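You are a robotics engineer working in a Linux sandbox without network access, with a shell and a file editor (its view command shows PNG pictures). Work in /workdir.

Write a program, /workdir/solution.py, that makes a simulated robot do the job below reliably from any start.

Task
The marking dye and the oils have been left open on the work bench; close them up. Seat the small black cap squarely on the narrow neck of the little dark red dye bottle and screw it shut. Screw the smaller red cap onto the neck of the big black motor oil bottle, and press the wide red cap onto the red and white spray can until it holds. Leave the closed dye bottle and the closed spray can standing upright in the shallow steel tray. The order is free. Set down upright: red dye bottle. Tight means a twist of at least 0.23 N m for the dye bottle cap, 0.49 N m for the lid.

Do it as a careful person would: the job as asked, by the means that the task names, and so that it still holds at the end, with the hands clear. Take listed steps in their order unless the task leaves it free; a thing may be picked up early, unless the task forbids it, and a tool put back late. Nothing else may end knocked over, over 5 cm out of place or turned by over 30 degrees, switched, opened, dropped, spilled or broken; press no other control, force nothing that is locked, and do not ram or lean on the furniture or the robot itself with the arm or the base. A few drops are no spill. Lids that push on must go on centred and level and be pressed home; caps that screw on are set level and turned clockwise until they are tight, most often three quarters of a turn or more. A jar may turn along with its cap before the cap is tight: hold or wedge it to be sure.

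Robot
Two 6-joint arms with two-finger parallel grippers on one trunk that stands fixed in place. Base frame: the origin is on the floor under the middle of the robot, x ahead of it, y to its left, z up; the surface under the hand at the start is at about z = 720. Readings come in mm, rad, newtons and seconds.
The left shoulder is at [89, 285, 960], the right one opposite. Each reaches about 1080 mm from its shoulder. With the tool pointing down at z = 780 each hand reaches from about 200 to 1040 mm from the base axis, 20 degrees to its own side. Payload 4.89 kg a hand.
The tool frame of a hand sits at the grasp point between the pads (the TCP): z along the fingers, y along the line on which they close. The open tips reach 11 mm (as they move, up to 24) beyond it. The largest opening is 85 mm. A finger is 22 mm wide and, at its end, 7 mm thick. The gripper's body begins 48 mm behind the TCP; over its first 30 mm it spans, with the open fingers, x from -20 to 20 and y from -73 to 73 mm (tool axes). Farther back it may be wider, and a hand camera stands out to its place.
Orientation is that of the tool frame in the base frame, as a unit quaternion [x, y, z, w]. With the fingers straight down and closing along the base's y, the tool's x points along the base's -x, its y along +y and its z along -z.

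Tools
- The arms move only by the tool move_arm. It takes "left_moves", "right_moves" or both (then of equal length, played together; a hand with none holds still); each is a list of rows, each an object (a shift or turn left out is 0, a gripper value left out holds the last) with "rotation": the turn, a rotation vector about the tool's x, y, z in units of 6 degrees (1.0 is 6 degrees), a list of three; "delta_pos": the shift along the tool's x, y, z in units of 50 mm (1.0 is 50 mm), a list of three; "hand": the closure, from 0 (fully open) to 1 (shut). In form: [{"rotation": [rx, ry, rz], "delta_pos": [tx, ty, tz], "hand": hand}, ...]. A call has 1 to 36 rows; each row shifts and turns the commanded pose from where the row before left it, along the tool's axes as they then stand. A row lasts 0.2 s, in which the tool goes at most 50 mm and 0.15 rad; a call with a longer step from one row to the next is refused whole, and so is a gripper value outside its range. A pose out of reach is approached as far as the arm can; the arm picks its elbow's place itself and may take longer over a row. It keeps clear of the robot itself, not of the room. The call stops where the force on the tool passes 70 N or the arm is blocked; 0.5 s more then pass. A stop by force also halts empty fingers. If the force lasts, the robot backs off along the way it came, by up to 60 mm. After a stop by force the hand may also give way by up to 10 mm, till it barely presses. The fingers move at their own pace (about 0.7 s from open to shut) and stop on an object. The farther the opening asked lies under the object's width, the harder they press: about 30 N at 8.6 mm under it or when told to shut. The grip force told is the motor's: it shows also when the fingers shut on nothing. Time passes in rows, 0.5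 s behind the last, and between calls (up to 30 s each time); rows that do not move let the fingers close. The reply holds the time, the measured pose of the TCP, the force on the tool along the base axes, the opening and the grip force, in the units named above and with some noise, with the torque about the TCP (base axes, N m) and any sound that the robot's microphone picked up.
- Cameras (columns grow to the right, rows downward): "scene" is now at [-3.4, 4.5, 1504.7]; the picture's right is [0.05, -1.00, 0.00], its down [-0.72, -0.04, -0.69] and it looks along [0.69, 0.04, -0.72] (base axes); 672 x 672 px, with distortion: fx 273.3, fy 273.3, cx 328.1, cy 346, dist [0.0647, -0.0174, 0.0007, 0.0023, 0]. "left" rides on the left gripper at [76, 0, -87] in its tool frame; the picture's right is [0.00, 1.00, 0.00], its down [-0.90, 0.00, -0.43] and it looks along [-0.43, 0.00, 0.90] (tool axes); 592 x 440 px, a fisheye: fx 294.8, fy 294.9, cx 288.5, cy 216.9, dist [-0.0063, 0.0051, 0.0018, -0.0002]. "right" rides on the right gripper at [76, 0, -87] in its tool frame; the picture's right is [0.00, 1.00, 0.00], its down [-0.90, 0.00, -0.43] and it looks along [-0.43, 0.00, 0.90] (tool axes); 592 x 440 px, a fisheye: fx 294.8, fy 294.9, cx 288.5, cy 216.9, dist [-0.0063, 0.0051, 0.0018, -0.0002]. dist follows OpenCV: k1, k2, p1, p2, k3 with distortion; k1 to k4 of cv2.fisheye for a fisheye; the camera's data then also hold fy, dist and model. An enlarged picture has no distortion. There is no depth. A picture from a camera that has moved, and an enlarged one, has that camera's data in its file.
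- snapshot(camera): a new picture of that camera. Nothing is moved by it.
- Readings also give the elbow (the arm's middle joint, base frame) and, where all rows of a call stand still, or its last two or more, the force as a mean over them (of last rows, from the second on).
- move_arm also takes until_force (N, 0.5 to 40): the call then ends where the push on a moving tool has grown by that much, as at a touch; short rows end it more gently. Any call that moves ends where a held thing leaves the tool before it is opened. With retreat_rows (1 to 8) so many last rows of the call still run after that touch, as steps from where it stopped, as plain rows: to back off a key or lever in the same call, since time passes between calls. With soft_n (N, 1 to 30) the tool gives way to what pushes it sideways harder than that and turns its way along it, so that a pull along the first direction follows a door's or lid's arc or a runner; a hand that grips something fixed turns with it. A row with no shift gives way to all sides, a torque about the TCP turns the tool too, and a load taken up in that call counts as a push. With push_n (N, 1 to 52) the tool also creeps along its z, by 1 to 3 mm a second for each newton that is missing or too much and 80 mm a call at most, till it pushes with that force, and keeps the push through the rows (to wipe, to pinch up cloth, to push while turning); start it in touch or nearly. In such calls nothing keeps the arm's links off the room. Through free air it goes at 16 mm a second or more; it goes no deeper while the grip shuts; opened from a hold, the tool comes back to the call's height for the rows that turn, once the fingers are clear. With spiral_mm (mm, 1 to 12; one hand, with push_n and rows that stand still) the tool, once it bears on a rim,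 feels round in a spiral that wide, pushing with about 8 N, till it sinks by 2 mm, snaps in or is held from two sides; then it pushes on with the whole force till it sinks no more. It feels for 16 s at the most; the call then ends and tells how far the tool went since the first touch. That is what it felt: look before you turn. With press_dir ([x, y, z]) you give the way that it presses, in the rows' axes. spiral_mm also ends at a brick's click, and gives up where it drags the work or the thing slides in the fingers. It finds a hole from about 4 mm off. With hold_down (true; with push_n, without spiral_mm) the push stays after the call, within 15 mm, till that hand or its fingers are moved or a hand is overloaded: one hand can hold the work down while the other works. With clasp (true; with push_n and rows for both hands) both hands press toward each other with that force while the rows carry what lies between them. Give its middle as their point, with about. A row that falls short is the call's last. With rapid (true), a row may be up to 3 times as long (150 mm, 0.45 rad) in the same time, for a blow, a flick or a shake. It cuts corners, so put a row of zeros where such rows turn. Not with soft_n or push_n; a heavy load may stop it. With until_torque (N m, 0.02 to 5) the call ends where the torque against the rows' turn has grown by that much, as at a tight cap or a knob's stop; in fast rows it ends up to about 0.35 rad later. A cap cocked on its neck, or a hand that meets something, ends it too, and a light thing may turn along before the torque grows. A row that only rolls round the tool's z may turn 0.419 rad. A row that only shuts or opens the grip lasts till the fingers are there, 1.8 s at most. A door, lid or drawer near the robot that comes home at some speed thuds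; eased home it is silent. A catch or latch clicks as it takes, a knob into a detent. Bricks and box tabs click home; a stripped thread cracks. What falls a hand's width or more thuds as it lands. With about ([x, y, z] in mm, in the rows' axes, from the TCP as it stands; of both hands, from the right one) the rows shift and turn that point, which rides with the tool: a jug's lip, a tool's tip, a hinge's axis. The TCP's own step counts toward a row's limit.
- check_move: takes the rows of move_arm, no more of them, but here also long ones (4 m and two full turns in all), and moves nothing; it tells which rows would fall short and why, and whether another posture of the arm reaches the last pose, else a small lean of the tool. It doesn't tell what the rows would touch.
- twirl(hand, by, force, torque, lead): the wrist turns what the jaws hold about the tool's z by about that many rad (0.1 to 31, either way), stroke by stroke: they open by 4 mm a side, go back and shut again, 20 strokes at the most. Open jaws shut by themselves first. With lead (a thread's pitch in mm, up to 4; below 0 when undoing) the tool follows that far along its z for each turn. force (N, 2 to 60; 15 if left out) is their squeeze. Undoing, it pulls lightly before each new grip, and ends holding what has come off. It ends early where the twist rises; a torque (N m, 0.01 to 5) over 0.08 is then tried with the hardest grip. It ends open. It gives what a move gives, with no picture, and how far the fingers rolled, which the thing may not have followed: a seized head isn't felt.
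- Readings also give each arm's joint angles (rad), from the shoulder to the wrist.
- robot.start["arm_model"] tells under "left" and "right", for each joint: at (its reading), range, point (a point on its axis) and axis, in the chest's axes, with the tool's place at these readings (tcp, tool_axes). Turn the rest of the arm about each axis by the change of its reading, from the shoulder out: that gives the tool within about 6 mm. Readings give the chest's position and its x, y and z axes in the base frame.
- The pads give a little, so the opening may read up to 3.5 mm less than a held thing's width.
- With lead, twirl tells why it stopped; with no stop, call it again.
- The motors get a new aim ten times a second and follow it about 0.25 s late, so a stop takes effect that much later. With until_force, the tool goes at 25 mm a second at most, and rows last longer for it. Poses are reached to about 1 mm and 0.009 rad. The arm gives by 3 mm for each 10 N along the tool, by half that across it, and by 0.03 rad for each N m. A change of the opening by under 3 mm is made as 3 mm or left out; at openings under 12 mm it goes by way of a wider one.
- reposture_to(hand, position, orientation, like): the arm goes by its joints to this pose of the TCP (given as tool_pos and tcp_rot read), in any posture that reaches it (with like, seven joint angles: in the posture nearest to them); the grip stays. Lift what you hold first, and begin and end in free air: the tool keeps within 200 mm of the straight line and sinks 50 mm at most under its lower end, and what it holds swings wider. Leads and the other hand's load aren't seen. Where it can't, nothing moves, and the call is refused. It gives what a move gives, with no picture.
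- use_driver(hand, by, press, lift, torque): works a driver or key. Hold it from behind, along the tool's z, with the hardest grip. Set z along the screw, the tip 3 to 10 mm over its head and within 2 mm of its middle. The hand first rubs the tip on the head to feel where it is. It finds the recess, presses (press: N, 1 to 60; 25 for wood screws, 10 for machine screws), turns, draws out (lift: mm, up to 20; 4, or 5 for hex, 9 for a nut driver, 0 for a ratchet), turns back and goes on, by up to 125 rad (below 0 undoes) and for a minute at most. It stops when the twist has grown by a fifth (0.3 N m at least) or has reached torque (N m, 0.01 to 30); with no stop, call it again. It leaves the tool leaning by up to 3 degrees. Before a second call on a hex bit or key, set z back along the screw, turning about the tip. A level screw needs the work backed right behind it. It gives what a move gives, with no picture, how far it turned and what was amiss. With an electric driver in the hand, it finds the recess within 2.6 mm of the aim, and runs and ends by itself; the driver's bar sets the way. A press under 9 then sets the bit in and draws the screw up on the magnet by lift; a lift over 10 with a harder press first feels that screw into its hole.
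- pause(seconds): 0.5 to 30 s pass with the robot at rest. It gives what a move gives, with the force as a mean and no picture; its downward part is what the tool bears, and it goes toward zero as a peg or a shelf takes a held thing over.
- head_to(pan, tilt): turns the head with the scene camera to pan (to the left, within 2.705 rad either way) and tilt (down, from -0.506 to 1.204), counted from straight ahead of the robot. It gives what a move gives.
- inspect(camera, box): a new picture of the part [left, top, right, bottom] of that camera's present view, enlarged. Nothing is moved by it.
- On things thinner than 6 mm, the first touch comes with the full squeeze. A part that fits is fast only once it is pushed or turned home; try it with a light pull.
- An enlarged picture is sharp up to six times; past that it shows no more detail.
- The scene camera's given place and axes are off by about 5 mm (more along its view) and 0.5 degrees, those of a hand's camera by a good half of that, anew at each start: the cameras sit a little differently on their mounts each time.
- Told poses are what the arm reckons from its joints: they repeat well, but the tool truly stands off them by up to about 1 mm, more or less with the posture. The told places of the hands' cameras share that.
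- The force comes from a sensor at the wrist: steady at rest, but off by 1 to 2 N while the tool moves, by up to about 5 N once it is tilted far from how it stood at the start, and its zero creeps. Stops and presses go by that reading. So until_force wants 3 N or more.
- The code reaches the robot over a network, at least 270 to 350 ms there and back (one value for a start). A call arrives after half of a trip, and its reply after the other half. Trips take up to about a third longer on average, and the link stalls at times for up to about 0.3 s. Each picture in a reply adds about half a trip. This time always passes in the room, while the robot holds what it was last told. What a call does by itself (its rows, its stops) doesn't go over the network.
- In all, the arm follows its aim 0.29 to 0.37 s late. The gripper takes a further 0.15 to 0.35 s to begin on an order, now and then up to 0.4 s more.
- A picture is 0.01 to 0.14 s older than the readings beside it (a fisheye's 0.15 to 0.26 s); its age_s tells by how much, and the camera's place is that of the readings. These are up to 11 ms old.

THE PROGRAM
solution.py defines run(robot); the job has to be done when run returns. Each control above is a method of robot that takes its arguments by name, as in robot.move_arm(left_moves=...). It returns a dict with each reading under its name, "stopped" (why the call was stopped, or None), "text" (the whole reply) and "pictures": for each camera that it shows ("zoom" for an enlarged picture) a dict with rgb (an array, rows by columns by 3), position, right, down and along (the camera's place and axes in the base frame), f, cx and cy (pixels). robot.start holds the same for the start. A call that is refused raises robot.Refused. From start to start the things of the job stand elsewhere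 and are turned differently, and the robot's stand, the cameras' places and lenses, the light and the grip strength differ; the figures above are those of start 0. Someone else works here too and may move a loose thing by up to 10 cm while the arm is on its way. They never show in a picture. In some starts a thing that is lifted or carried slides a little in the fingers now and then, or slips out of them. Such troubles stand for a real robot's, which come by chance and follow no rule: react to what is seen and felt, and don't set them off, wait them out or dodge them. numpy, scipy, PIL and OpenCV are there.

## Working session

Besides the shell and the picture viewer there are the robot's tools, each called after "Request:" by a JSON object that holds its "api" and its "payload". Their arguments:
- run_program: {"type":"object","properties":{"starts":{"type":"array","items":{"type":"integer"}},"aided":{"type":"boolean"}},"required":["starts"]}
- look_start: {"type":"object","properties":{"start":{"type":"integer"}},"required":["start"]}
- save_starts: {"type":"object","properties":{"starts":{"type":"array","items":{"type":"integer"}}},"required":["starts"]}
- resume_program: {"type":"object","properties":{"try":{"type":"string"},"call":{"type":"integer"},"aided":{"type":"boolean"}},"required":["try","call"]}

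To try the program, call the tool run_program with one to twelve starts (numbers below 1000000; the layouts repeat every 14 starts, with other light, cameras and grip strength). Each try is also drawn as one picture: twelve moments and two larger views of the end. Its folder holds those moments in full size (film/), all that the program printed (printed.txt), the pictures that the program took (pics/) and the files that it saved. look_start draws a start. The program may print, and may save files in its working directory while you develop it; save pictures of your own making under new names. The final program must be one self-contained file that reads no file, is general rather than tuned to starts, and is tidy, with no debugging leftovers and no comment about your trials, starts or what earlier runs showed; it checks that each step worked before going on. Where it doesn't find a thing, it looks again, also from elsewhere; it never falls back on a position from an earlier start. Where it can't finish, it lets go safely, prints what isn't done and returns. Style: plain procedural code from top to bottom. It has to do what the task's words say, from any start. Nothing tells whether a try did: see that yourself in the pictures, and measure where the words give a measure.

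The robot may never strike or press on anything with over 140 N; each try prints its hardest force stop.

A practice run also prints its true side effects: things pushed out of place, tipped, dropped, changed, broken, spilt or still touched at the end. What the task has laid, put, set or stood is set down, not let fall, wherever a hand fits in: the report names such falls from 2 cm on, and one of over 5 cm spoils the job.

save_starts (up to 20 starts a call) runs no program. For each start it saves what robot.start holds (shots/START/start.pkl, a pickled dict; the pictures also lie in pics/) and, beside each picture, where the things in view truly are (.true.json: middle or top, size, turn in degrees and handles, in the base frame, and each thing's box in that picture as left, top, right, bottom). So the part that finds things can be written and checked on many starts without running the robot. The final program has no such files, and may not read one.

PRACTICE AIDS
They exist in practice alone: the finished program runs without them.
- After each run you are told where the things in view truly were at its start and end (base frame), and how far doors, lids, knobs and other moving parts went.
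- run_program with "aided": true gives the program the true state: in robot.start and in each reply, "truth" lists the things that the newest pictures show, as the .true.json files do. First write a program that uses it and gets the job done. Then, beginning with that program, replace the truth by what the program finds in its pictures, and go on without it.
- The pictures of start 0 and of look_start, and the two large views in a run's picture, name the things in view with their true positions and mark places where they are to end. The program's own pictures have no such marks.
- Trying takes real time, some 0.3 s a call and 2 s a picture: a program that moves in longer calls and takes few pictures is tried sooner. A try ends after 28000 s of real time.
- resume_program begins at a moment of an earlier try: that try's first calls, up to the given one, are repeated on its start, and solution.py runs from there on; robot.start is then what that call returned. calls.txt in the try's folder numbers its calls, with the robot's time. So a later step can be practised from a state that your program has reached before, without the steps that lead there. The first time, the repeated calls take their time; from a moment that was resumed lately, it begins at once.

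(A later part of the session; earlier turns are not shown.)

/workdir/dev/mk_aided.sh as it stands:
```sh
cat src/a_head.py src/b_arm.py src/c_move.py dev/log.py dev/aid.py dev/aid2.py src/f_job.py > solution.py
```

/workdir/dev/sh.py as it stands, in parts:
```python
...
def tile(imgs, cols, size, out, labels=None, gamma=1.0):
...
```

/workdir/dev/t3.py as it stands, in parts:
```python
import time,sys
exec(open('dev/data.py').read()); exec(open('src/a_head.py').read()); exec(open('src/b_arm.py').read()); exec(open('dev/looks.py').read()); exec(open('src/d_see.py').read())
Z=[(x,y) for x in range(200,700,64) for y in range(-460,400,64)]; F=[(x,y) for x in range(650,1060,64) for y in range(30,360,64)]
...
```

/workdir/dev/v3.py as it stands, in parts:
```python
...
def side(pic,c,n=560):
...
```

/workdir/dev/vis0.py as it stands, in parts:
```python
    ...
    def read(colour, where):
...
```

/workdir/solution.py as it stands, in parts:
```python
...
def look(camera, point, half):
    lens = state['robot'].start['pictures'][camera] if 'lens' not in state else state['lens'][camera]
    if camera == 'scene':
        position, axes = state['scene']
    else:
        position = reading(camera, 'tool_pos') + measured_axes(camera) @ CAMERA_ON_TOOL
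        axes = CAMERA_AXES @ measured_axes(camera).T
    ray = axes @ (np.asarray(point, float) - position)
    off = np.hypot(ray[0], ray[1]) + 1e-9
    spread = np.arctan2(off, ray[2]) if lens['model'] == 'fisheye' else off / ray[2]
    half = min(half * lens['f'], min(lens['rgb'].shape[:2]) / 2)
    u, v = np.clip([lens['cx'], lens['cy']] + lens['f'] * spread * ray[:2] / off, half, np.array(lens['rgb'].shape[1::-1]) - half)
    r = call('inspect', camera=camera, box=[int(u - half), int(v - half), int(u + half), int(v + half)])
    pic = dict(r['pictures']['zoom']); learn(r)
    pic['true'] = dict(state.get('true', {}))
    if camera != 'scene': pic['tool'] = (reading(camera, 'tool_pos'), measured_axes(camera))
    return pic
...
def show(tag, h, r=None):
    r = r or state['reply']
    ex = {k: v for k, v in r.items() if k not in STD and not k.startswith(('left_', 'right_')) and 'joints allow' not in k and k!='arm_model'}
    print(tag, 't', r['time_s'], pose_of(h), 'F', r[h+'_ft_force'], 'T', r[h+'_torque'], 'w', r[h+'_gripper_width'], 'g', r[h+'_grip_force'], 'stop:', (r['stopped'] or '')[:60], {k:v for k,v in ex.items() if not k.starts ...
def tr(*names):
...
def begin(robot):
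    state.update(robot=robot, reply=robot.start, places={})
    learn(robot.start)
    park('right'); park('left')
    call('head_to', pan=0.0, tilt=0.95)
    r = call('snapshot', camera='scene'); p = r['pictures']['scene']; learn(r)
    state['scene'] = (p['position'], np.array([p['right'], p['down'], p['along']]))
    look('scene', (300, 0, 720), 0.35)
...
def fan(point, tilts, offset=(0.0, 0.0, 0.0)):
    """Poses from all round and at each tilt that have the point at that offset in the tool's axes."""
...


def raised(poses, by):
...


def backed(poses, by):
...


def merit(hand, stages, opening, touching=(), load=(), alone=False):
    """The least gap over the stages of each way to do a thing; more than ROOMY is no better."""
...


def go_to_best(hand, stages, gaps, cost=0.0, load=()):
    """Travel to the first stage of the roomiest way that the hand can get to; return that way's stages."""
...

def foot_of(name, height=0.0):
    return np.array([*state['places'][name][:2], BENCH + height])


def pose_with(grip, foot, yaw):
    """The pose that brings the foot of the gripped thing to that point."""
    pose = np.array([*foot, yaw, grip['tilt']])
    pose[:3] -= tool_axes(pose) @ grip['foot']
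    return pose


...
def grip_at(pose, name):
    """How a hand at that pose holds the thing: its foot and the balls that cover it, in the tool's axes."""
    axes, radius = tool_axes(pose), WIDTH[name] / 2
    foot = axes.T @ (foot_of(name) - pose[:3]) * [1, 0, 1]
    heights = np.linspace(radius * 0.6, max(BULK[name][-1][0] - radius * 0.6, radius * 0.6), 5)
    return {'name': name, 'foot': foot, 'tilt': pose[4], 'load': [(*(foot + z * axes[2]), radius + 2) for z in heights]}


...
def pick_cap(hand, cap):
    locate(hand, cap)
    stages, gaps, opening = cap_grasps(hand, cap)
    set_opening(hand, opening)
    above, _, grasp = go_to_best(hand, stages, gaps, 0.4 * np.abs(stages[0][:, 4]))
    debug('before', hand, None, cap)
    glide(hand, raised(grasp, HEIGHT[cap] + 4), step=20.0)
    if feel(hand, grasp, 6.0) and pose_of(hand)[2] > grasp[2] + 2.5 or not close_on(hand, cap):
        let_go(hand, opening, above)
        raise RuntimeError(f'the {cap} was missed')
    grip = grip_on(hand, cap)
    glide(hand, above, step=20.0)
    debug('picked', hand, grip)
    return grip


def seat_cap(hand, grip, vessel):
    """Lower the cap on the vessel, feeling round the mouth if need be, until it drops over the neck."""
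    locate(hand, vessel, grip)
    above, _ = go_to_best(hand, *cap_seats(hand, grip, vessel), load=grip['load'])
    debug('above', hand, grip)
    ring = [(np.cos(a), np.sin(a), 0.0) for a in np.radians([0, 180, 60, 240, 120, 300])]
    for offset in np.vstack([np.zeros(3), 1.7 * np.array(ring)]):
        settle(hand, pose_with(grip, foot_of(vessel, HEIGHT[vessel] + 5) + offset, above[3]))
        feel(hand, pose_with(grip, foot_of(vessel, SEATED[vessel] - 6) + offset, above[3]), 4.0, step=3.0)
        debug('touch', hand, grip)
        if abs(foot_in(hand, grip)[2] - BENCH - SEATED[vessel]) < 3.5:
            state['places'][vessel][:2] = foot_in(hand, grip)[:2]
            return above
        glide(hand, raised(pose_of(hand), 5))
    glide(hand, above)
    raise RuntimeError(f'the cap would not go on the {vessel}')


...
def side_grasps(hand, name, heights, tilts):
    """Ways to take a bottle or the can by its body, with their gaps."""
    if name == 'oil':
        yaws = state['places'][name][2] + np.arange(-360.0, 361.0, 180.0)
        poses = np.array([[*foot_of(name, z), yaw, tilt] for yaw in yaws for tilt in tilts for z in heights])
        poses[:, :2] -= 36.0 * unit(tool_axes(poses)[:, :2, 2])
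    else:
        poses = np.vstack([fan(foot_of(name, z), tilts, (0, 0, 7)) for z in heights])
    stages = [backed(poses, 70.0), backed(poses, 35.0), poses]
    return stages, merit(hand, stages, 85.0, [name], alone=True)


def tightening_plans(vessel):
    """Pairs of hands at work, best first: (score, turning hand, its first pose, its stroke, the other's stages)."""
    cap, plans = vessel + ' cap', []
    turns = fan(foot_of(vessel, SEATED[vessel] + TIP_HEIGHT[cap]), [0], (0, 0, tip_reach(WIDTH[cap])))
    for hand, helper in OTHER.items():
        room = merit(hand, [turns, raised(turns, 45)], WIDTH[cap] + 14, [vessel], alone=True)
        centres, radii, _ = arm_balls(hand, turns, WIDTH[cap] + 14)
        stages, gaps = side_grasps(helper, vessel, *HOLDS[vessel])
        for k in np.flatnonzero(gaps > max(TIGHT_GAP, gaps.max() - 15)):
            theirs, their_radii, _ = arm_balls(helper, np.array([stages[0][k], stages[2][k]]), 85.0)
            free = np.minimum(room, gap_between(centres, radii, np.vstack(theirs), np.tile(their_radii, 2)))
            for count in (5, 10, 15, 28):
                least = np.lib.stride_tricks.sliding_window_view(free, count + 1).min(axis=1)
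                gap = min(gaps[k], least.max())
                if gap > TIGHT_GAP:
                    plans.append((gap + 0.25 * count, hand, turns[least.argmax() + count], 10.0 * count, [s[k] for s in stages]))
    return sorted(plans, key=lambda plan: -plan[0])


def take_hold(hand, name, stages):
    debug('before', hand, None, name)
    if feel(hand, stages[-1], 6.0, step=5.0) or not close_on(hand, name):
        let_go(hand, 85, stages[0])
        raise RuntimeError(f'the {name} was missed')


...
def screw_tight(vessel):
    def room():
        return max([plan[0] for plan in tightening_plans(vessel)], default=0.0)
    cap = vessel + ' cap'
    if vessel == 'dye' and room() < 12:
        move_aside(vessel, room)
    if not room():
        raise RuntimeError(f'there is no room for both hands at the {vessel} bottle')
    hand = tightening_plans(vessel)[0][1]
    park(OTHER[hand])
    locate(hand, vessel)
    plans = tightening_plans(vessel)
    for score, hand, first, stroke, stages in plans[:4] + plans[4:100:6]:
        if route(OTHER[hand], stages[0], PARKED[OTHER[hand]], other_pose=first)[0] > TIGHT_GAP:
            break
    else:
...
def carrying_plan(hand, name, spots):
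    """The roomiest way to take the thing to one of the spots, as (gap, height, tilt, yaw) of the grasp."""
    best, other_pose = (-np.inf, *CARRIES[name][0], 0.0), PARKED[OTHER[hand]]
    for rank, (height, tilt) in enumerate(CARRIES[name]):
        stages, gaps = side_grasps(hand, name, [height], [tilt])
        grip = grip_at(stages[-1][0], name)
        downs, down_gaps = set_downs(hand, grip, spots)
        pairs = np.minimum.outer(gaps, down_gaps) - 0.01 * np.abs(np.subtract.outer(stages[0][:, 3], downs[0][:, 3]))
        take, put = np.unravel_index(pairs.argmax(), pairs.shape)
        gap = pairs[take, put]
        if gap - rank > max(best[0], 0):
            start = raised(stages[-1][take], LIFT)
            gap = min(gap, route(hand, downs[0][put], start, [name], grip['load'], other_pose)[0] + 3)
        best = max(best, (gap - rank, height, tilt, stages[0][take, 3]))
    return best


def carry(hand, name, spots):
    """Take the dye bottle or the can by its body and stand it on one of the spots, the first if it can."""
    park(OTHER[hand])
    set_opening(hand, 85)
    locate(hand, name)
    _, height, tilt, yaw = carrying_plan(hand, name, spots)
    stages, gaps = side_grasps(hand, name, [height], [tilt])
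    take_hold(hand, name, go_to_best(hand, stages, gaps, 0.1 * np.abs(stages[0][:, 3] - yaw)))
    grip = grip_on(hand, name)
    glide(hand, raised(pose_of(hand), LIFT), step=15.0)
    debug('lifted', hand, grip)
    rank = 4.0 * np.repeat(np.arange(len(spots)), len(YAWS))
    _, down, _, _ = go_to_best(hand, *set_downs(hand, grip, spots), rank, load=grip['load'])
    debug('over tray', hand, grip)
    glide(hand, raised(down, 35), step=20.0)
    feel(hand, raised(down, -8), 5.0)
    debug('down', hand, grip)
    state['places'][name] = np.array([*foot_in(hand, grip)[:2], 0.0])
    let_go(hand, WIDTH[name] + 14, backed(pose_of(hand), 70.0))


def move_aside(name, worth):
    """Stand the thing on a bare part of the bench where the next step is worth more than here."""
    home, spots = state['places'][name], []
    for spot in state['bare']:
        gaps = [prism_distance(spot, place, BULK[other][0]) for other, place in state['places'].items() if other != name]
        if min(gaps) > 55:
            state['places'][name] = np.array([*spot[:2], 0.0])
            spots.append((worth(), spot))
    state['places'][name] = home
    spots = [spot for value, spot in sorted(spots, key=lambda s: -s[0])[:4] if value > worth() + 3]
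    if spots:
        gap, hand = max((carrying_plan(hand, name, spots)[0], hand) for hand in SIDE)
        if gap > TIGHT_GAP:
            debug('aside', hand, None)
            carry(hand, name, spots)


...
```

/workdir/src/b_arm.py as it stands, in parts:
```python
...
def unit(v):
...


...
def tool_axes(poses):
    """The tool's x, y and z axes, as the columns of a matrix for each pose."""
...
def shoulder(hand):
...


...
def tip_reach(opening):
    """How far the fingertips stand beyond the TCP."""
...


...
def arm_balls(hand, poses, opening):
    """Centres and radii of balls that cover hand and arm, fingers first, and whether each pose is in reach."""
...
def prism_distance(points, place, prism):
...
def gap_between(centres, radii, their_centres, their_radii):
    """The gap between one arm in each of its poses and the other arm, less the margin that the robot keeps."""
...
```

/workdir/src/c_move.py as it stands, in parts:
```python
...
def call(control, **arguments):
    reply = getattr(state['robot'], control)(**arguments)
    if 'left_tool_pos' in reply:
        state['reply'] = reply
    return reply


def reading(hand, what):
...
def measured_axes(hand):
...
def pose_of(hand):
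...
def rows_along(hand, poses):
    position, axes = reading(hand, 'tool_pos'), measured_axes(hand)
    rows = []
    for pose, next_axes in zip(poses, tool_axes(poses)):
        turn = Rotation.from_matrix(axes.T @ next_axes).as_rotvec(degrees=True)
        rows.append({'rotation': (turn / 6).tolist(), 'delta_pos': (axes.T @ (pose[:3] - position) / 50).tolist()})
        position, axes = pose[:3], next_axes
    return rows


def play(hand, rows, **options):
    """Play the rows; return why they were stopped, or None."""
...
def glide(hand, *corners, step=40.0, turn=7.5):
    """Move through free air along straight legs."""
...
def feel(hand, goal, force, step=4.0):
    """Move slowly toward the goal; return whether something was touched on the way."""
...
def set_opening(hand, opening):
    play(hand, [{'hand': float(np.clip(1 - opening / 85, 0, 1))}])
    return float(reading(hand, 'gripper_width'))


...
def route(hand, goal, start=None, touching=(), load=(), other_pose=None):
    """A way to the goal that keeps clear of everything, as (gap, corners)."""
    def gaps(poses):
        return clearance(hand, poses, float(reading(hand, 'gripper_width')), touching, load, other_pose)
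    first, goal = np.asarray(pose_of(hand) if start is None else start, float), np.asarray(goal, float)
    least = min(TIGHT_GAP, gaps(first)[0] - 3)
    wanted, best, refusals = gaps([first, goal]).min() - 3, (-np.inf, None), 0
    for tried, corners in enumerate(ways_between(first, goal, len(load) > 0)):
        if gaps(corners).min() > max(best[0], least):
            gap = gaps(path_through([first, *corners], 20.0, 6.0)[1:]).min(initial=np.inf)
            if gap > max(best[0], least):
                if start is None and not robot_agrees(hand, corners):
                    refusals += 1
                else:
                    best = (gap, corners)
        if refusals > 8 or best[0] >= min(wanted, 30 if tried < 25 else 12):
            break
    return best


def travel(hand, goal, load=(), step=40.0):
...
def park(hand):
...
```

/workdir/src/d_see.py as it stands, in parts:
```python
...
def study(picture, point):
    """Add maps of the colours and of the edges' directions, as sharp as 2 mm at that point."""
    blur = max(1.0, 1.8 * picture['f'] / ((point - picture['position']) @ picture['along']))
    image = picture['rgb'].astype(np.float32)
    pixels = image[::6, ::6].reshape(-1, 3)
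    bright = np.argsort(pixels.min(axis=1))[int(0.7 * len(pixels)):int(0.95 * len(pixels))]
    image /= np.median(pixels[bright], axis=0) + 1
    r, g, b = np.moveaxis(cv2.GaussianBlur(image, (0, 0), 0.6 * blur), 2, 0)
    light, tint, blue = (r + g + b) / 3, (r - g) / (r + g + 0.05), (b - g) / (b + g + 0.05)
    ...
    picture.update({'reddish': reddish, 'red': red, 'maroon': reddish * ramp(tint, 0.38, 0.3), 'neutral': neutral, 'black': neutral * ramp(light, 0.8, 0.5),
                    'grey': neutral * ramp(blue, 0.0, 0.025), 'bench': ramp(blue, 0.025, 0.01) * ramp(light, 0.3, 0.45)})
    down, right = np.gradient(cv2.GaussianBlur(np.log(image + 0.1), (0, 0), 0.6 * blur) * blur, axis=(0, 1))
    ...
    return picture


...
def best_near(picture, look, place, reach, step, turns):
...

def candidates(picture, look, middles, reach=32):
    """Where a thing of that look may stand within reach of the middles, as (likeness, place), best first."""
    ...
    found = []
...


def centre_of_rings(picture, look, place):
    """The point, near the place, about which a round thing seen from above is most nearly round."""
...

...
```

```bash
cd /workdir; mkdir -p dev/old; cp src/*.py dev/old/
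cat > src/a_head.py <<'E'
"""Cap the dye bottle, the motor oil bottle and the spray can; stand the dye bottle and the can in the tray.

Lengths are in mm and angles in degrees, in the base frame. A hand's pose is (x, y, z, yaw, tilt): at
yaw 0 and tilt 0 the fingers point down with the camera on the robot's side, and a positive tilt swings
the fingers toward the camera's side. A thing's place is (x, y, yaw) on the bench. Heights of things count
from the bench.
"""
import cv2
import numpy as np
from scipy import spatial
from scipy.spatial.transform import Rotation

BENCH = 720.0
UP = np.array([0.0, 0.0, 1.0])
SIDE = {'left': 1.0, 'right': -1.0}
OTHER = {'left': 'right', 'right': 'left'}
PARKED = {'left': (420.0, 440.0, 1230.0, 0.0, 0.0), 'right': (480.0, -380.0, 1150.0, 0.0, 0.0)}
CAMERA_ON_TOOL = np.array([76.0, 0.0, -87.0])
CAMERA_AXES = np.array([[0.0, 1.0, 0.0], [-0.902, 0.0, -0.431], [-0.431, 0.0, 0.902]])
YAWS = np.arange(-260.0, 261.0, 10.0)
ROOMY, NARROW = 25.0, 3.0  # gaps to other things: ample, and the least that will do
LIFT = 120.0               # clears the clutter even if the carried thing slides down in the fingers
TRAY_FLOOR = 4.0
THREAD_PITCH = 3.5

WIDTH = {'dye cap': 28, 'oil cap': 40, 'can cap': 66, 'dye': 56, 'oil': 58, 'can': 66}
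HEIGHT = {'dye cap': 14, 'oil cap': 22, 'can cap': 46, 'dye': 139, 'oil': 223, 'can': 162}
TIP_HEIGHT = {'dye cap': 1.0, 'oil cap': 3.0, 'can cap': 25.0}  # of the fingertips, over a gripped cap's rim
SEATED = {'dye': 132.0, 'oil': 207.5, 'can': 131.0}             # of the rim of a cap that is set on
TIGHT = {'dye': 0.23, 'oil': 0.49}                              # N m
# Where to take a body: heights and tilts to steady it, pairs of height and tilt to carry it.
HOLDS = {'dye': ((70, 88), (-70, 70, 80, 90)), 'oil': ((90, 120, 145), (-80, -65, -50, 50, 65, 80))}
CARRIES = {'dye': ((74, -45), (86, -60), (74, 45), (74, 62)), 'can': ((108, -60), (112, -70), (100, 62))}

# The room that each thing takes, with its cap on, as upright prisms: (height, half length, half width, corner).
BULK = {
    'dye cap': [(14, 14, 14, 14)], 'oil cap': [(22, 20, 20, 20)], 'can cap': [(46, 33, 33, 33)],
    'dye': [(108, 28, 28, 28), (121, 21, 21, 21), (147, 14, 14, 14)],
    'can': [(176, 33, 33, 33)],
    'oil': [(175, 58.5, 29, 14), (195, 45, 26, 16), (232, 20, 20, 20)],
    'tray': [(22, 110, 70, 6)],
}

# How things look, in level sections: (height, radius) or (height, half length, half width, corner).
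# body: sections that span the outline; rims: further edges; paint: (colour, slope of the surface, section);
# rings: (height, least radius, greatest radius) of the circles that show from straight above.
DYE_LOOK = {'body': [(0, 25), (3, 27.5), (102, 28), (133, 12.5)], 'rings': (102, 26, 30),
            'paint': [('maroon', 40, (109, 24)), ('maroon', 0, (50, 28))]}
OIL_BODY = [(0, 53, 22, 14), (152, 57, 25, 16), (174, 47, 24, 16)]
LOOKS = {
    'dye cap': {'body': [(0, 14), (14, 14)], 'rings': (14, 12, 15),
                'paint': [('black', 90, (14, 9)), ('bench', 90, (7, 24))]},
    'oil cap': {'body': [(0, 19.5), (21, 18.7)], 'rings': (21, 15, 20.5),
                'paint': [('red', 90, (22, 15)), ('bench', 90, (11, 32))]},
    'can cap': {'body': [(0, 33), (44, 31)], 'rings': (44, 27, 33),
                'paint': [('red', 90, (46, 27)), ('reddish', 0, (25, 30))]},
    'dye': DYE_LOOK,
    'closed dye': DYE_LOOK,
    'can': {'body': [(0, 32), (118, 32.5), (135, 28)], 'rims': [(151, 15), (161, 8)], 'rings': (151, 6, 18),
            'paint': [('steel', 70, (142, 18)), ('neutral', 0, (85, 30)), ('reddish', 0, (6, 31))]},
    'closed can': {'body': [(130, 33), (174, 31.3)], 'rings': (174, 27, 33.5),
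                   'paint': [('red', 90, (176, 27)), ('reddish', 0, (150, 30)), ('neutral', 0, (85, 30))]},
    'oil': {'body': OIL_BODY, 'rims': [(219, 15.8)], 'rings': (219, 14, 18),
            'paint': [('black', 45, (166, 49, 22, 16)), ('black', 0, (135, 57, 25, 16))]},
    'closed oil': {'body': OIL_BODY, 'rims': [(226, 18.7)], 'rings': (226, 15, 20.5),
                   'paint': [('black', 0, (135, 57, 25, 16)), ('red', 90, (227, 15))]},
    'tray': {'body': [(0, 106, 66, 6), (22, 109, 69, 6)], 'rims': [(22, 109, 69, 6)],
             'paint': [('steel', 90, (4, 80, 40, 6))]},
}

state = {}
E
sed -i "s/'grey': neutral/'steel': neutral/" src/d_see.py
sed -i "s/TIGHT_GAP/NARROW/g" src/c_move.py
cat > src/e_look.py <<'E'


# ---------------------------------------------------------------- looking

def look_of(name):
    return 'closed ' + name if name in state['closed'] else name


def foot_of(name, height=0.0):
    if name not in state['places']:
        raise RuntimeError(f'the {name} has not been found')
    return np.array([*state['places'][name][:2], BENCH + height])


def zoom(camera, point, spread):
    """A studied, enlarged picture about the point, reaching that many rad to each side."""
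    lens = state['lenses'][camera]
    if camera == 'scene':
        ray = np.array([lens['right'], lens['down'], lens['along']]) @ (point - lens['position'])
    else:
        ray = CAMERA_AXES @ (measured_axes(camera).T @ (point - reading(camera, 'tool_pos')) - CAMERA_ON_TOOL)
    off = np.arctan2(np.hypot(ray[0], ray[1]), ray[2])
    middle = [lens['cx'], lens['cy']] + lens['f'] * (np.tan(off) if camera == 'scene' else off) * unit(ray[:2])
    size = np.array(lens['rgb'].shape[1::-1])
    half = min(spread * lens['f'], size.min() / 2)
    middle = np.clip(middle, half, size - half)
    box = [int(edge) for edge in (*(middle - half), *(middle + half))]
    return study(dict(call('inspect', camera=camera, box=box)['pictures']['zoom']), point)


def view_from(hand, point, tilts, distance):
    """Bring the hand's camera that far from the point, facing it as steeply as it can."""
    poses = fan(point, tilts, CAMERA_ON_TOOL + distance * CAMERA_AXES[2])
    set_opening(hand, 85)
    go_to_best(hand, [poses], merit(hand, [poses], 85.0), -0.2 * poses[:, 4])


def overviews():
    """Pictures of the bench with the spots that each covers: from the head, then from either hand."""
    def spots(near, far, right, left):
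        return [(x, y) for x in range(near, far, 64) for y in range(right, left, 64)]
    yield 'work', zoom('scene', np.array([430.0, -20.0, 760.0]), 0.58), spots(190, 720, -460, 420)
    yield 'far', zoom('scene', np.array([850.0, 180.0, 720.0]), 0.3), spots(620, 1060, -10, 380)
    for hand, x, y in (('left', 350, 220), ('right', 350, -30), ('right', 350, -280), ('left', 750, 180)):
        point = np.array([x, y, 780.0])
        view_from(hand, point, (25, 10, -5), 520.0)
        yield 'hand', zoom(hand, point, 0.7), spots(x - 192, x + 257, y - 192, y + 193)
        park(hand)


def survey():
    """Find everything that is still to be handled, and measure whatever stands somewhere new."""
    park('right')
    park('left')
    places, new = state['places'], []
    missing = [name for name in ('oil', 'can', 'dye') if name not in state['stowed']]
    missing += [name + ' cap' for name in missing if name not in state['closed']] + ([] if state['stowed'] else ['tray'])
    for view, picture, spots in overviews():
        for name in [name for name in missing if name != 'tray' or view != 'work']:
            sure = 0.5 if name == 'tray' else 0.4
            if name in places:
                score, place = find(picture, look_of(name), [places[name][:2]], 20)
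                if score > sure and np.linalg.norm(place[:2] - places[name][:2]) < 25:
                    missing.remove(name)
                    continue
            score, place = find(picture, look_of(name), spots)
            if score > sure:
                places[name] = place
                missing.remove(name)
                new.append(name)
        if not missing:
            break
    for name in [name for name in new if name != 'tray' and places[name][0] < 700]:
        hand = 'left' if places[name][1] > 0 else 'right'
        park(OTHER[hand])
        locate(hand, name)


def locate(hand, name, load=()):
    """Measure the thing's place from straight above, and again with the hand turned round.

    The error in the camera's mount turns with the hand and so drops out.
    """
    look, opening = look_of(name), float(reading(hand, 'gripper_width'))
    first, second = np.nonzero(np.abs(np.abs(np.subtract.outer(YAWS, YAWS)) - 135) <= 45)
    for _ in range(3):
        top = foot_of(name, LOOKS[look]['rings'][0])
        views = [fan(foot_of(name, HEIGHT[name] + height), [0], CAMERA_ON_TOOL) for height in (190, 260, 340)]
        rooms = [merit(hand, [poses], opening, (), load) for poses in views]
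        stages = [np.vstack([poses[which] for poses in views]) for which in (first, second)]
        gaps = np.concatenate([np.minimum(room[first], room[second]) for room in rooms])
        cost = 0.05 * (stages[0][:, 2] - np.abs(stages[0][:, 3] - stages[1][:, 3]))
        seen, turns = [], []
        for pose in go_to_best(hand, stages, gaps, cost, load):
            travel(hand, pose, load)
            picture = zoom(hand, top, 0.42)
            score, place = find(picture, look, [top[:2]], 24)
            if score < 0.3:
                raise RuntimeError(f'the {name} is not where it was')
            state['places'][name] = place = centre_of_rings(picture, look, place)
            if np.linalg.norm(place[:2] - top[:2]) > 12:
                break
            seen.append(place[0] + 1j * place[1])
            turns.append(np.exp(1j * np.radians(pose[3])))
        else:
            centre = (seen[0] * turns[1] - seen[1] * turns[0]) / (turns[1] - turns[0])
            place[:2] = centre.real, centre.imag
            return
    raise RuntimeError(f'the {name} could not be measured')


def locate_tray():
    """Measure the tray's place with the left hand's camera; what stands in it hides part of it."""
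    point = foot_of('tray', 22)
    view_from('left', point, (15, 0, -15), 330.0)
    laden = any(in_tray(name) for name in ('can', 'dye'))
    score, place = find(zoom('left', point, 0.6), 'tray', [point[:2]], 4 if laden else 32)
    if score < (0.2 if laden else 0.5):
        raise RuntimeError('the tray is not where it was')
    if not laden:
        state['places']['tray'] = place


def in_tray(name):
    places = state['places']
    return name in places and prism_distance(foot_of(name, -50), places['tray'], BULK['tray'][0]) < 8 - WIDTH[name] / 2


def confirm(hand, name):
    """Make sure that the thing stands upright just ahead of the hand, as expected."""
    point = foot_of(name, 0.7 * HEIGHT[name])
    if find(zoom(hand, point, 0.7), look_of(name), [point[:2]], 4)[0] < 0.25:
        raise RuntimeError(f'the {name} is not standing where it should')
E
python - <<'E'
s=open('src/d_see.py').read()
old=s[s.index("def candidates("):s.index("def centre_of_rings(")]
new='''def find(picture, look, spots, reach=32):
    """The best match for a thing of that look within reach of the spots, as (likeness, place)."""
    seeds = [best_near(picture, look, np.array([x, y, 0.0]), reach, 4, range(0, 180, 10)) for x, y in spots]
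    found = []
    for _, place in sorted(seeds, key=lambda seed: -seed[0])[:5]:
        _, place = best_near(picture, look, place, 4, 2, (-6, -3, 0, 3, 6))
        found.append(best_near(picture, look, place, 2, 1, (-2, -1, 0, 1, 2)))
    return max(found, key=lambda match: match[0])


'''
open('dev/cand.py','w').write(old)
s=s.replace(old,new)
open('src/d_see.py','w').write(s)

s=open('src/f_job.py').read()
# pose helpers move ahead of the looking layer
cut=s.index("def foot_of(")
head=s[:cut].replace("TIGHT_GAP","NARROW")
open('src/c_move.py','a').write(head.rstrip()+'\n')
E
cat > src/f_job.py <<'E'


# ---------------------------------------------------------------- gripping

def grip_at(pose, name):
    """How a hand at that pose holds the thing: its foot and the balls that cover it, in the tool's axes."""
    axes, radius = tool_axes(pose), WIDTH[name] / 2
    foot = axes.T @ (foot_of(name) - pose[:3]) * [1, 0, 1]
    heights = np.linspace(radius * 0.6, max(BULK[name][-1][0] - radius * 0.6, radius * 0.6), 5)
    return {'name': name, 'foot': foot, 'tilt': pose[4], 'load': [(*(foot + z * axes[2]), radius + 2) for z in heights]}


def pose_with(grip, foot, yaw):
    """The pose that brings the foot of the gripped thing to that point."""
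    pose = np.array([*foot, yaw, grip['tilt']])
    pose[:3] -= tool_axes(pose) @ grip['foot']
    return pose


def foot_in(hand, grip):
    return reading(hand, 'tool_pos') + measured_axes(hand) @ grip['foot']


def settled(hand, what):
    call('pause', seconds=0.6)
    return reading(hand, what)


def is_gripping(hand, name):
    """Whether the fingers press on something as wide as that thing; the can's thin cap gives a little."""
    short = WIDTH[name] - settled(hand, 'gripper_width')
    return -3 < short < (11 if name == 'can cap' else 5) and reading(hand, 'grip_force') > 3


def close_on(hand, name, opening=0.0):
    set_opening(hand, opening)
    return is_gripping(hand, name)


def lift(hand, name, by):
    """Lift what the hand has closed on; return its grip."""
    grip = grip_at(pose_of(hand), name)
    state['held'] = (hand, grip, foot_of(name))
    del state['places'][name]
    glide(hand, raised(pose_of(hand), by), step=20.0)
    check_grip(hand, grip)
    return grip


def check_grip(hand, grip):
    if not is_gripping(hand, grip['name']):
        raise RuntimeError(f"the {grip['name']} has slipped")


def let_go(hand, opening, then):
    state['held'] = None
    set_opening(hand, opening)
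    glide(hand, then, step=20.0)


# ---------------------------------------------------------------- putting a cap on

def cap_opening(cap):
    return min(85.0, WIDTH[cap] + 20)


def cap_grasps(hand, cap):
    poses = np.vstack([fan(foot_of(cap, TIP_HEIGHT[cap] + 7 + 10 * abs(np.sin(np.radians(tilt)))), [tilt],
                           (0, 0, tip_reach(WIDTH[cap]) - 7)) for tilt in (0, -7, 7, -14, 14, -22, 22, -30, 30)])
    stages = [raised(poses, 70), raised(poses, 35), poses]
    return stages, merit(hand, stages, cap_opening(cap), [cap], alone=True)


def cap_seats(hand, grip, vessel):
    poses = np.array([pose_with(grip, foot_of(vessel, SEATED[vessel]), yaw) for yaw in YAWS])
    stages = [raised(poses, HEIGHT[vessel] - SEATED[vessel] + 35), poses]
    return stages, merit(hand, stages, cap_opening(vessel + ' cap'), [vessel], alone=True)


def hand_for_cap(vessel):
    cap, scores = vessel + ' cap', {}
    upright = {'foot': np.array([0, 0, tip_reach(WIDTH[cap]) + TIP_HEIGHT[cap]]), 'tilt': 0.0}
    for hand in SIDE:
        stages, gaps = cap_grasps(hand, cap)
        scores[hand] = min((gaps - 0.4 * np.abs(stages[0][:, 4])).max(), cap_seats(hand, upright, vessel)[1].max())
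        scores[hand] -= 0.01 * np.linalg.norm(foot_of(vessel) - shoulder(hand))
    return max(scores, key=scores.get)


def pick_cap(hand, cap):
    set_opening(hand, cap_opening(cap))
    locate(hand, cap)
    stages, gaps = cap_grasps(hand, cap)
    above, _, grasp = go_to_best(hand, stages, gaps, 0.4 * np.abs(stages[0][:, 4]))
    confirm(hand, cap)
    glide(hand, raised(grasp, HEIGHT[cap] + 4), step=20.0)
    blocked = feel(hand, grasp, 6.0) and pose_of(hand)[2] > grasp[2] + 2.5
    if blocked or not close_on(hand, cap, WIDTH[cap] - 6 if cap == 'can cap' else 0):
        let_go(hand, cap_opening(cap), above)
        raise RuntimeError(f'the {cap} was missed')
    return lift(hand, cap, 70.0)


def seat_cap(hand, grip, vessel):
    """Lower the cap on the vessel, feeling round the mouth if need be, until it drops over the neck."""
    locate(hand, vessel, grip['load'])
    above, _ = go_to_best(hand, *cap_seats(hand, grip, vessel), load=grip['load'])
    check_grip(hand, grip)
    give = 14.0 if vessel == 'can' else 3.5  # the can's cap may ride up in the light grip
    ring = [(np.cos(a), np.sin(a), 0.0) for a in np.radians([0, 180, 60, 240, 120, 300])]
    for offset in np.vstack([np.zeros(3), 1.7 * np.array(ring)]):
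        settle(hand, pose_with(grip, foot_of(vessel, HEIGHT[vessel] + 5) + offset, above[3]))
        if not feel(hand, pose_with(grip, foot_of(vessel, SEATED[vessel] - give - 3) + offset, above[3]), 4.0, step=3.0):
            break
        if -give < foot_in(hand, grip)[2] - BENCH - SEATED[vessel] < 3.5:
            state['places'][vessel][:2] = foot_in(hand, grip)[:2]
            return above
        glide(hand, raised(pose_of(hand), 5))
    glide(hand, above)
    raise RuntimeError(f'the cap would not go on the {vessel}')


def press_home(hand):
    """Press the cap on the can; return whether it then lifts the can in a light pull."""
    set_opening(hand, 0)
    free, upward = settled(hand, 'ft_force')[2], measured_axes(hand)[2]
    for force in (24.0, 34.0):
        play(hand, [{}] * 10, push_n=force, press_dir=(-upward).tolist())
        rise = 0.3 * settled(hand, 'ft_force')[2] + 5
        play(hand, [{'delta_pos': (upward * rise / 4 / 50).tolist()}] * 4)
        pull = free - settled(hand, 'ft_force')[2]
        feel(hand, raised(pose_of(hand), -10), 5.0, step=2.0)
        if pull > 2.0:
            return True
    return False


def put_cap_on(vessel):
    hand, cap = hand_for_cap(vessel), vessel + ' cap'
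    park(OTHER[hand])
    grip = pick_cap(hand, cap)
    above = seat_cap(hand, grip, vessel)
    if vessel == 'can' and not press_home(hand):
        glide(hand, above, step=10.0)
        raise RuntimeError('the cap does not hold on the can')
    state['closed'].add(vessel)
    let_go(hand, cap_opening(cap), above)


# ---------------------------------------------------------------- screwing a cap tight

def side_grasps(hand, name, heights, tilts):
    """Ways to take a bottle or the can by its body, with their gaps."""
    if name == 'oil':
        yaws = state['places'][name][2] + np.arange(-360.0, 361.0, 180.0)
        poses = np.array([[*foot_of(name, z), yaw, tilt] for yaw in yaws for tilt in tilts for z in heights])
        poses[:, :2] -= 36.0 * unit(tool_axes(poses)[:, :2, 2])
    else:
        poses = np.vstack([fan(foot_of(name, z), tilts, (0, 0, 7)) for z in heights])
    stages = [backed(poses, 70.0), backed(poses, 35.0), poses]
    return stages, merit(hand, stages, 85.0, [name], alone=True)


def take_hold(hand, name, stages):
    if feel(hand, stages[-1], 6.0, step=5.0) or not close_on(hand, name):
        let_go(hand, 85, stages[0])
        raise RuntimeError(f'the {name} was missed')


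def tightening_plans(vessel):
    """Pairs of hands at work, best first: (score, turning hand, its first pose, its stroke, the other's stages)."""
    cap, plans = vessel + ' cap', []
    turns = fan(foot_of(vessel, SEATED[vessel] + TIP_HEIGHT[cap]), [0], (0, 0, tip_reach(WIDTH[cap])))
    for hand, helper in OTHER.items():
        room = merit(hand, [turns, raised(turns, 45)], WIDTH[cap] + 14, [vessel], alone=True)
        centres, radii, _ = arm_balls(hand, turns, WIDTH[cap] + 14)
        stages, gaps = side_grasps(helper, vessel, *HOLDS[vessel])
        for k in np.flatnonzero(gaps > max(NARROW, gaps.max() - 15)):
            theirs, their_radii, _ = arm_balls(helper, np.array([stages[0][k], stages[2][k]]), 85.0)
            free = np.minimum(room, gap_between(centres, radii, np.vstack(theirs), np.tile(their_radii, 2)))
            for count in (5, 10, 15, 28):
                least = np.lib.stride_tricks.sliding_window_view(free, count + 1).min(axis=1)
                gap, first = min(gaps[k], least.max()), turns[least.argmax() + count]
                if gap > NARROW:
                    plans.append((gap + 0.25 * count, hand, first, 10.0 * count, [poses[k] for poses in stages]))
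    return sorted(plans, key=lambda plan: -plan[0])


def workable_plan(vessel):
    plans = tightening_plans(vessel)
    for _, hand, first, stroke, stages in plans[:4] + plans[4:100:6]:
        if route(OTHER[hand], stages[0], PARKED[OTHER[hand]], other_pose=first)[0] > NARROW:
            return hand, first, stroke, stages
    raise RuntimeError(f'there is no room for both hands at the {vessel} bottle')


def roll(hand, by, pace, **options):
    """Turn clockwise about the fingers, following the thread; return the angle turned and any stop."""
    start, count = pose_of(hand)[3], int(np.ceil(by / pace))
    row = {'rotation': [0, 0, by / count / 6], 'delta_pos': [0, 0, by / count / 360 * THREAD_PITCH / 50]}
    stopped = play(hand, [row] * count, **options)
    return start - pose_of(hand)[3], stopped


def turn_until_tight(hand, vessel, first, stroke, slack):
    """Turn the gripped cap stroke by stroke, in small steps once it is snug; return the greatest twist."""
    cap, turned, twist, snug = vessel + ' cap', 0.0, 0.0, False
    for _ in range(60):
        left = stroke - (first[3] - pose_of(hand)[3])
        if left < 8:
            set_opening(hand, WIDTH[cap] + 14)
            glide(hand, np.append(pose_of(hand)[:3], first[3:]))
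            if not close_on(hand, cap):
                break
        elif snug:
            turned += roll(hand, 4.0, 2.0)[0]
            twist = max(twist, settled(hand, 'torque')[2] - slack)
        else:
            angle, snug = roll(hand, left, 5.0, until_torque=0.12)
            turned += angle
        if twist > 1.45 * TIGHT[vessel] or turned > 720:
            break
    return twist


def screw_tight(vessel):
    def room():
        return max([plan[0] for plan in tightening_plans(vessel)], default=0.0)
    cap, opening = vessel + ' cap', WIDTH[vessel + ' cap'] + 14
    if vessel == 'dye' and room() < 12:
        move_aside(vessel, room)
    hand = workable_plan(vessel)[0]
    park(OTHER[hand])
    locate(hand, vessel)
    hand, first, stroke, stages = workable_plan(vessel)
    helper = OTHER[hand]
    park(helper)
    set_opening(hand, opening)
    travel(hand, raised(first, 45))
    confirm(hand, vessel)
    if feel(hand, first, 5.0) or not close_on(hand, cap):
        let_go(hand, opening, raised(first, 45))
        raise RuntimeError(f'the {cap} was missed')
    slack = settled(hand, 'torque')[2]
    try:
        set_opening(helper, 85)
        travel(helper, stages[0])
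        take_hold(helper, vessel, stages)
        twist = turn_until_tight(hand, vessel, first, stroke, slack)
        set_opening(hand, opening)
        let_go(helper, 85, stages[0])
        park(helper)
    finally:
        let_go(hand, opening, raised(pose_of(hand), 45))
    if twist < 1.2 * TIGHT[vessel]:
        raise RuntimeError(f'the {cap} took a twist of only {twist:.2f} N m')


# ---------------------------------------------------------------- carrying

def set_downs(hand, grip, spots):
    poses = np.array([pose_with(grip, spot, yaw) for spot in spots for yaw in YAWS])
    stages, spared = [raised(poses, LIFT), poses, backed(poses, 35.0), backed(poses, 70.0)], ['tray', grip['name']]
    opening = min(85.0, WIDTH[grip['name']] + 14)
    return stages, np.minimum(merit(hand, stages, opening, spared, alone=True),
                              merit(hand, [poses], opening, spared, grip['load'], alone=True))


def carrying_plan(hand, name, spots):
    """The roomiest way to take the thing to one of the spots, as (gap, height, tilt, yaw) of the grasp."""
    best, other_pose = (-np.inf, *CARRIES[name][0], 0.0), PARKED[OTHER[hand]]
    for rank, (height, tilt) in enumerate(CARRIES[name]):
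        stages, gaps = side_grasps(hand, name, [height], [tilt])
        grip = grip_at(stages[-1][0], name)
        downs, down_gaps = set_downs(hand, grip, spots)
        pairs = np.minimum.outer(gaps, down_gaps) - 0.01 * np.abs(np.subtract.outer(stages[0][:, 3], downs[0][:, 3]))
        take, put = np.unravel_index(pairs.argmax(), pairs.shape)
        gap = pairs[take, put]
        if gap - rank > max(best[0], 0):
            start = raised(stages[-1][take], LIFT)
            gap = min(gap, route(hand, downs[0][put], start, [name], grip['load'], other_pose)[0] + 3)
        best = max(best, (gap - rank, height, tilt, stages[0][take, 3]))
    return best


def put_down(hand, grip):
    """Lower the held thing straight down until it stands, let go and back off."""
    feel(hand, raised(pose_of(hand), BENCH - 8 - foot_in(hand, grip)[2]), 5.0)
    state['places'][grip['name']] = np.array([*foot_in(hand, grip)[:2], 0.0])
    let_go(hand, min(85.0, WIDTH[grip['name']] + 14), backed(pose_of(hand), 70.0))


def carry(hand, name, spots):
    """Take the dye bottle or the can by its body and stand it on one of the spots, the first if it can."""
    park(OTHER[hand])
    set_opening(hand, 85)
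    locate(hand, name)
    _, height, tilt, yaw = carrying_plan(hand, name, spots)
    stages, gaps = side_grasps(hand, name, [height], [tilt])
    stages = go_to_best(hand, stages, gaps, 0.1 * np.abs(stages[0][:, 3] - yaw))
    confirm(hand, name)
    take_hold(hand, name, stages)
    grip = lift(hand, name, LIFT)
    go_to_best(hand, *set_downs(hand, grip, spots), 4.0 * np.repeat(np.arange(len(spots)), len(YAWS)), grip['load'])
    check_grip(hand, grip)
    put_down(hand, grip)
    confirm(hand, name)


def move_aside(name, worth):
    """Stand the thing on a bare part of the bench where the next step is worth more than here."""
    home, spots = state['places'][name], []
    for spot in state['bare']:
        gaps = [prism_distance(spot, place, BULK[other][0]) for other, place in state['places'].items() if other != name]
        if min(gaps) > 55:
            state['places'][name] = np.array([*spot[:2], 0.0])
            spots.append((worth(), spot))
    state['places'][name] = home
    spots = [spot for value, spot in sorted(spots, key=lambda s: -s[0])[:4] if value > worth() + 3]
    if spots:
        gap, hand = max((carrying_plan(hand, name, spots)[0], hand) for hand in SIDE)
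        if gap > NARROW:
            carry(hand, name, spots)


def landing_room(name, spot):
    grips = [grip_at(fan(foot_of(name, height), [tilt], (0, 0, 7))[0], name) for height, tilt in CARRIES[name][:2]]
    return max(set_downs('left', grip, [spot])[1].max() for grip in grips)


def tray_spot(name):
    """The end of the tray that has room for this thing and leaves the most for the other."""
    other, places, yaw = 'dye' if name == 'can' else 'can', state['places'], np.radians(state['places']['tray'][2])
    ends = [foot_of('tray', TRAY_FLOOR) + 58.0 * end * np.array([np.cos(yaw), np.sin(yaw), 0.0]) for end in (-1, 1)]
    home, rooms = places[name], []
    for spot, rest in (ends, ends[::-1]):
        rooms.append(landing_room(name, spot))
        if other in places and not in_tray(other):
            places[name] = np.array([*spot[:2], 0.0])
            rooms[-1] = min(rooms[-1], landing_room(other, rest))
            places[name] = home
    return ends[int(np.argmax(rooms))]


def stand_in_tray(name):
    def room():
        return carrying_plan('left', name, spots)[0]
    park('right')
    locate_tray()
    if not in_tray(name):
        spots = [tray_spot(name)]
        if room() < 8:
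            move_aside(name, room)
        carry('left', name, spots)
        locate_tray()
    state['stowed'].add(name)


# ---------------------------------------------------------------- the job

def recover():
    """Put down whatever a hand still holds, then open and withdraw both hands."""
    if state['held']:
        hand, grip, home = state['held']
        if is_gripping(hand, grip['name']):
            go_to_best(hand, *set_downs(hand, grip, [home]), load=grip['load'])
        if reading(hand, 'gripper_width') > 10 and reading(hand, 'grip_force') > 3:
            put_down(hand, grip)
        else:
            state['places'][grip['name']] = np.array([*foot_in(hand, grip)[:2], 0.0])
            let_go(hand, 85, backed(pose_of(hand), 50.0))
    for hand in SIDE:
        set_opening(hand, 85)
    for hand in sorted(SIDE, key=lambda hand: -abs(pose_of(hand)[4])):
        park(hand)


def note_bare_spots():
    """Where the caps and the can stood, and between them, the bench will be bare."""
    row = [foot_of(name) for name in ('dye cap', 'oil cap', 'can cap', 'can') if name in state['places']]
    state['bare'] = row + [(a + b) / 2 for a, b in zip(row, row[1:])]


def attempt(step, *arguments):
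    """Do the step; return whether it worked, and say why if it did not."""
    try:
        step(*arguments)
        return True
    except (RuntimeError, state['robot'].Refused) as trouble:
        print(f'{step.__name__}: {trouble}')
        return False


def run(robot):
    state.update(robot=robot, reply=robot.start, places={}, closed=set(), stowed=set(), bare=[], held=None)
    call('head_to', pan=0.0, tilt=0.95)
    state['lenses'] = {**robot.start['pictures'], 'scene': call('snapshot', camera='scene')['pictures']['scene']}
    steps = [('press the cap on the spray can', put_cap_on, 'can'), ('set the cap on the oil bottle', put_cap_on, 'oil'),
             ('set the cap on the dye bottle', put_cap_on, 'dye'), ('stand the spray can in the tray', stand_in_tray, 'can'),
             ('screw the dye bottle shut', screw_tight, 'dye'), ('stand the dye bottle in the tray', stand_in_tray, 'dye'),
             ('screw the oil bottle shut', screw_tight, 'oil')]
    undone = []
    for words, step, name in steps:
        for _ in range(0 if name in [thing for _, thing in undone] else 4):
            attempt(survey)
            if not state['bare']:
                note_bare_spots()
            if attempt(step, name):
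                break
            attempt(recover)
        else:
            undone.append((words, name))
    attempt(recover)
    for words, _ in undone:
        print('Not done:', words)
E
cat >> src/c_move.py <<'E'


def settle(hand, pose):
    """Go the last short way to the pose and correct what is left over."""
    for _ in range(3):
        if np.linalg.norm(pose_of(hand)[:2] - pose[:2]) < 0.3 and abs(pose_of(hand)[2] - pose[2]) < 1:
            break
        glide(hand, pose, step=15.0)
E
cat > dev/hook.py <<'E'


# ---- dev hooks
import builtins, pickle, time
_log = open('log.txt', 'w'); np.set_printoptions(precision=1, suppress=True, linewidth=200)
def log(*a): builtins.print('%4.0f' % state['reply']['time_s'], *a, file=_log, flush=True)
def print(*a): log('PRINT', *a); builtins.print(*a)
TRUE = {}
def key_of(t):
    if t['name'] == 'lid': return 'can cap' if max(t['size']) > 60 else 'oil cap'
    return {'dye bottle cap':'dye cap','marking dye bottle':'dye','motor oil bottle':'oil','steel parts tray':'tray','penetrating oil can':'can'}.get(t['name'])
_call = call
def call(control, **a):
    r = _call(control, **a)
    for t in r.get('truth') or []:
        k = key_of(t)
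        if k and 'centre' in t:
            if k in TRUE and np.linalg.norm(np.subtract(t['centre'][:2], TRUE[k]['centre'][:2])) > 8 and k in state['places'] and np.linalg.norm(state['places'][k][:2] - t['centre'][:2]) > 8 and k[:3] not in state['closed'] - {k}: log('MOVED', k, TRUE[k]['centre'], t['centre'], t['tilt'])
            TRUE[k] = t
    if r.get('heard'): log('heard', r['heard'])
    if r.get('stopped') and not ('until_force' in a or 'until_torque' in a): log('STOP', r['stopped'][:100])
    if r.get('stopped') and 'left the tool' in r['stopped']: log('LEFT', r['stopped'][:100])
    return r
def hs(h): return '%s %s F%s w%.1f g%.0f' % (h[0], pose_of(h), reading(h, 'ft_force'), reading(h, 'gripper_width'), reading(h, 'grip_force'))
def wrap(name, after):
    f = globals()[name]
    def g(*a, **k):
        r = f(*a, **k); after(r, *a, **k); return r
    g.__name__ = name; globals()[name] = g
def err(n): return (state['places'][n][:2] - TRUE[n]['centre'][:2]) if n in TRUE and n in state['places'] else ''
SC = []
wrap('find', lambda r, p, look, spots, reach=32: SC.append('%s%s %.2f' % (look, '*' * (len(spots) > 1), r[0])))
def sc(): s = ', '.join(SC); SC.clear(); return s
wrap('locate', lambda r, h, n, load=(): log('locate', h[0], n, state['places'][n], 'err', err(n), 'z%.0f' % pose_of(h)[2], sc()))
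wrap('locate_tray', lambda r: log('tray', state['places']['tray'], 'err', err('tray'), sc()))
wrap('confirm', lambda r, h, n: log('confirm', sc()))
wrap('survey', lambda r: log('survey', sc()))
wrap('feel', lambda r, h, goal, force, step=4.0: log('feel', r, hs(h), 'short %.1f' % np.linalg.norm(goal[:3] - pose_of(h)[:3])))
wrap('is_gripping', lambda r, h, n: log('grip', n, r, hs(h)))
wrap('press_home', lambda r, h: log('pressed', r, hs(h)))
wrap('roll', lambda r, h, by, pace, **o: by > 5 and log('roll %.0f' % r[0], bool(r[1])))
wrap('turn_until_tight', lambda r, h, v, first, stroke, slack: log('twist %.2f' % r, v, 'slack %.2f' % slack, 'stroke', stroke, hs(h)))
wrap('attempt', lambda r, step, *a: (not r or step.__name__ not in ('survey', 'recover')) and log('==', step.__name__, *a, r, '' if r else sc()))
wrap('run', lambda r, robot: log('END', {k: (t['centre'], t['tilt']) for k, t in TRUE.items()}))
E
cat > dev/mk.sh <<'E'
cd /workdir; cat src/a_head.py src/b_arm.py src/c_move.py src/d_see.py src/e_look.py src/f_job.py $@ > solution.py
E
sh dev/mk.sh; python -m pyflakes solution.py 2>&1 | head; python -c "import solution"; wc -l solution.py
```

```text
python3.13: No module named pyflakes
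1058 solution.py
```

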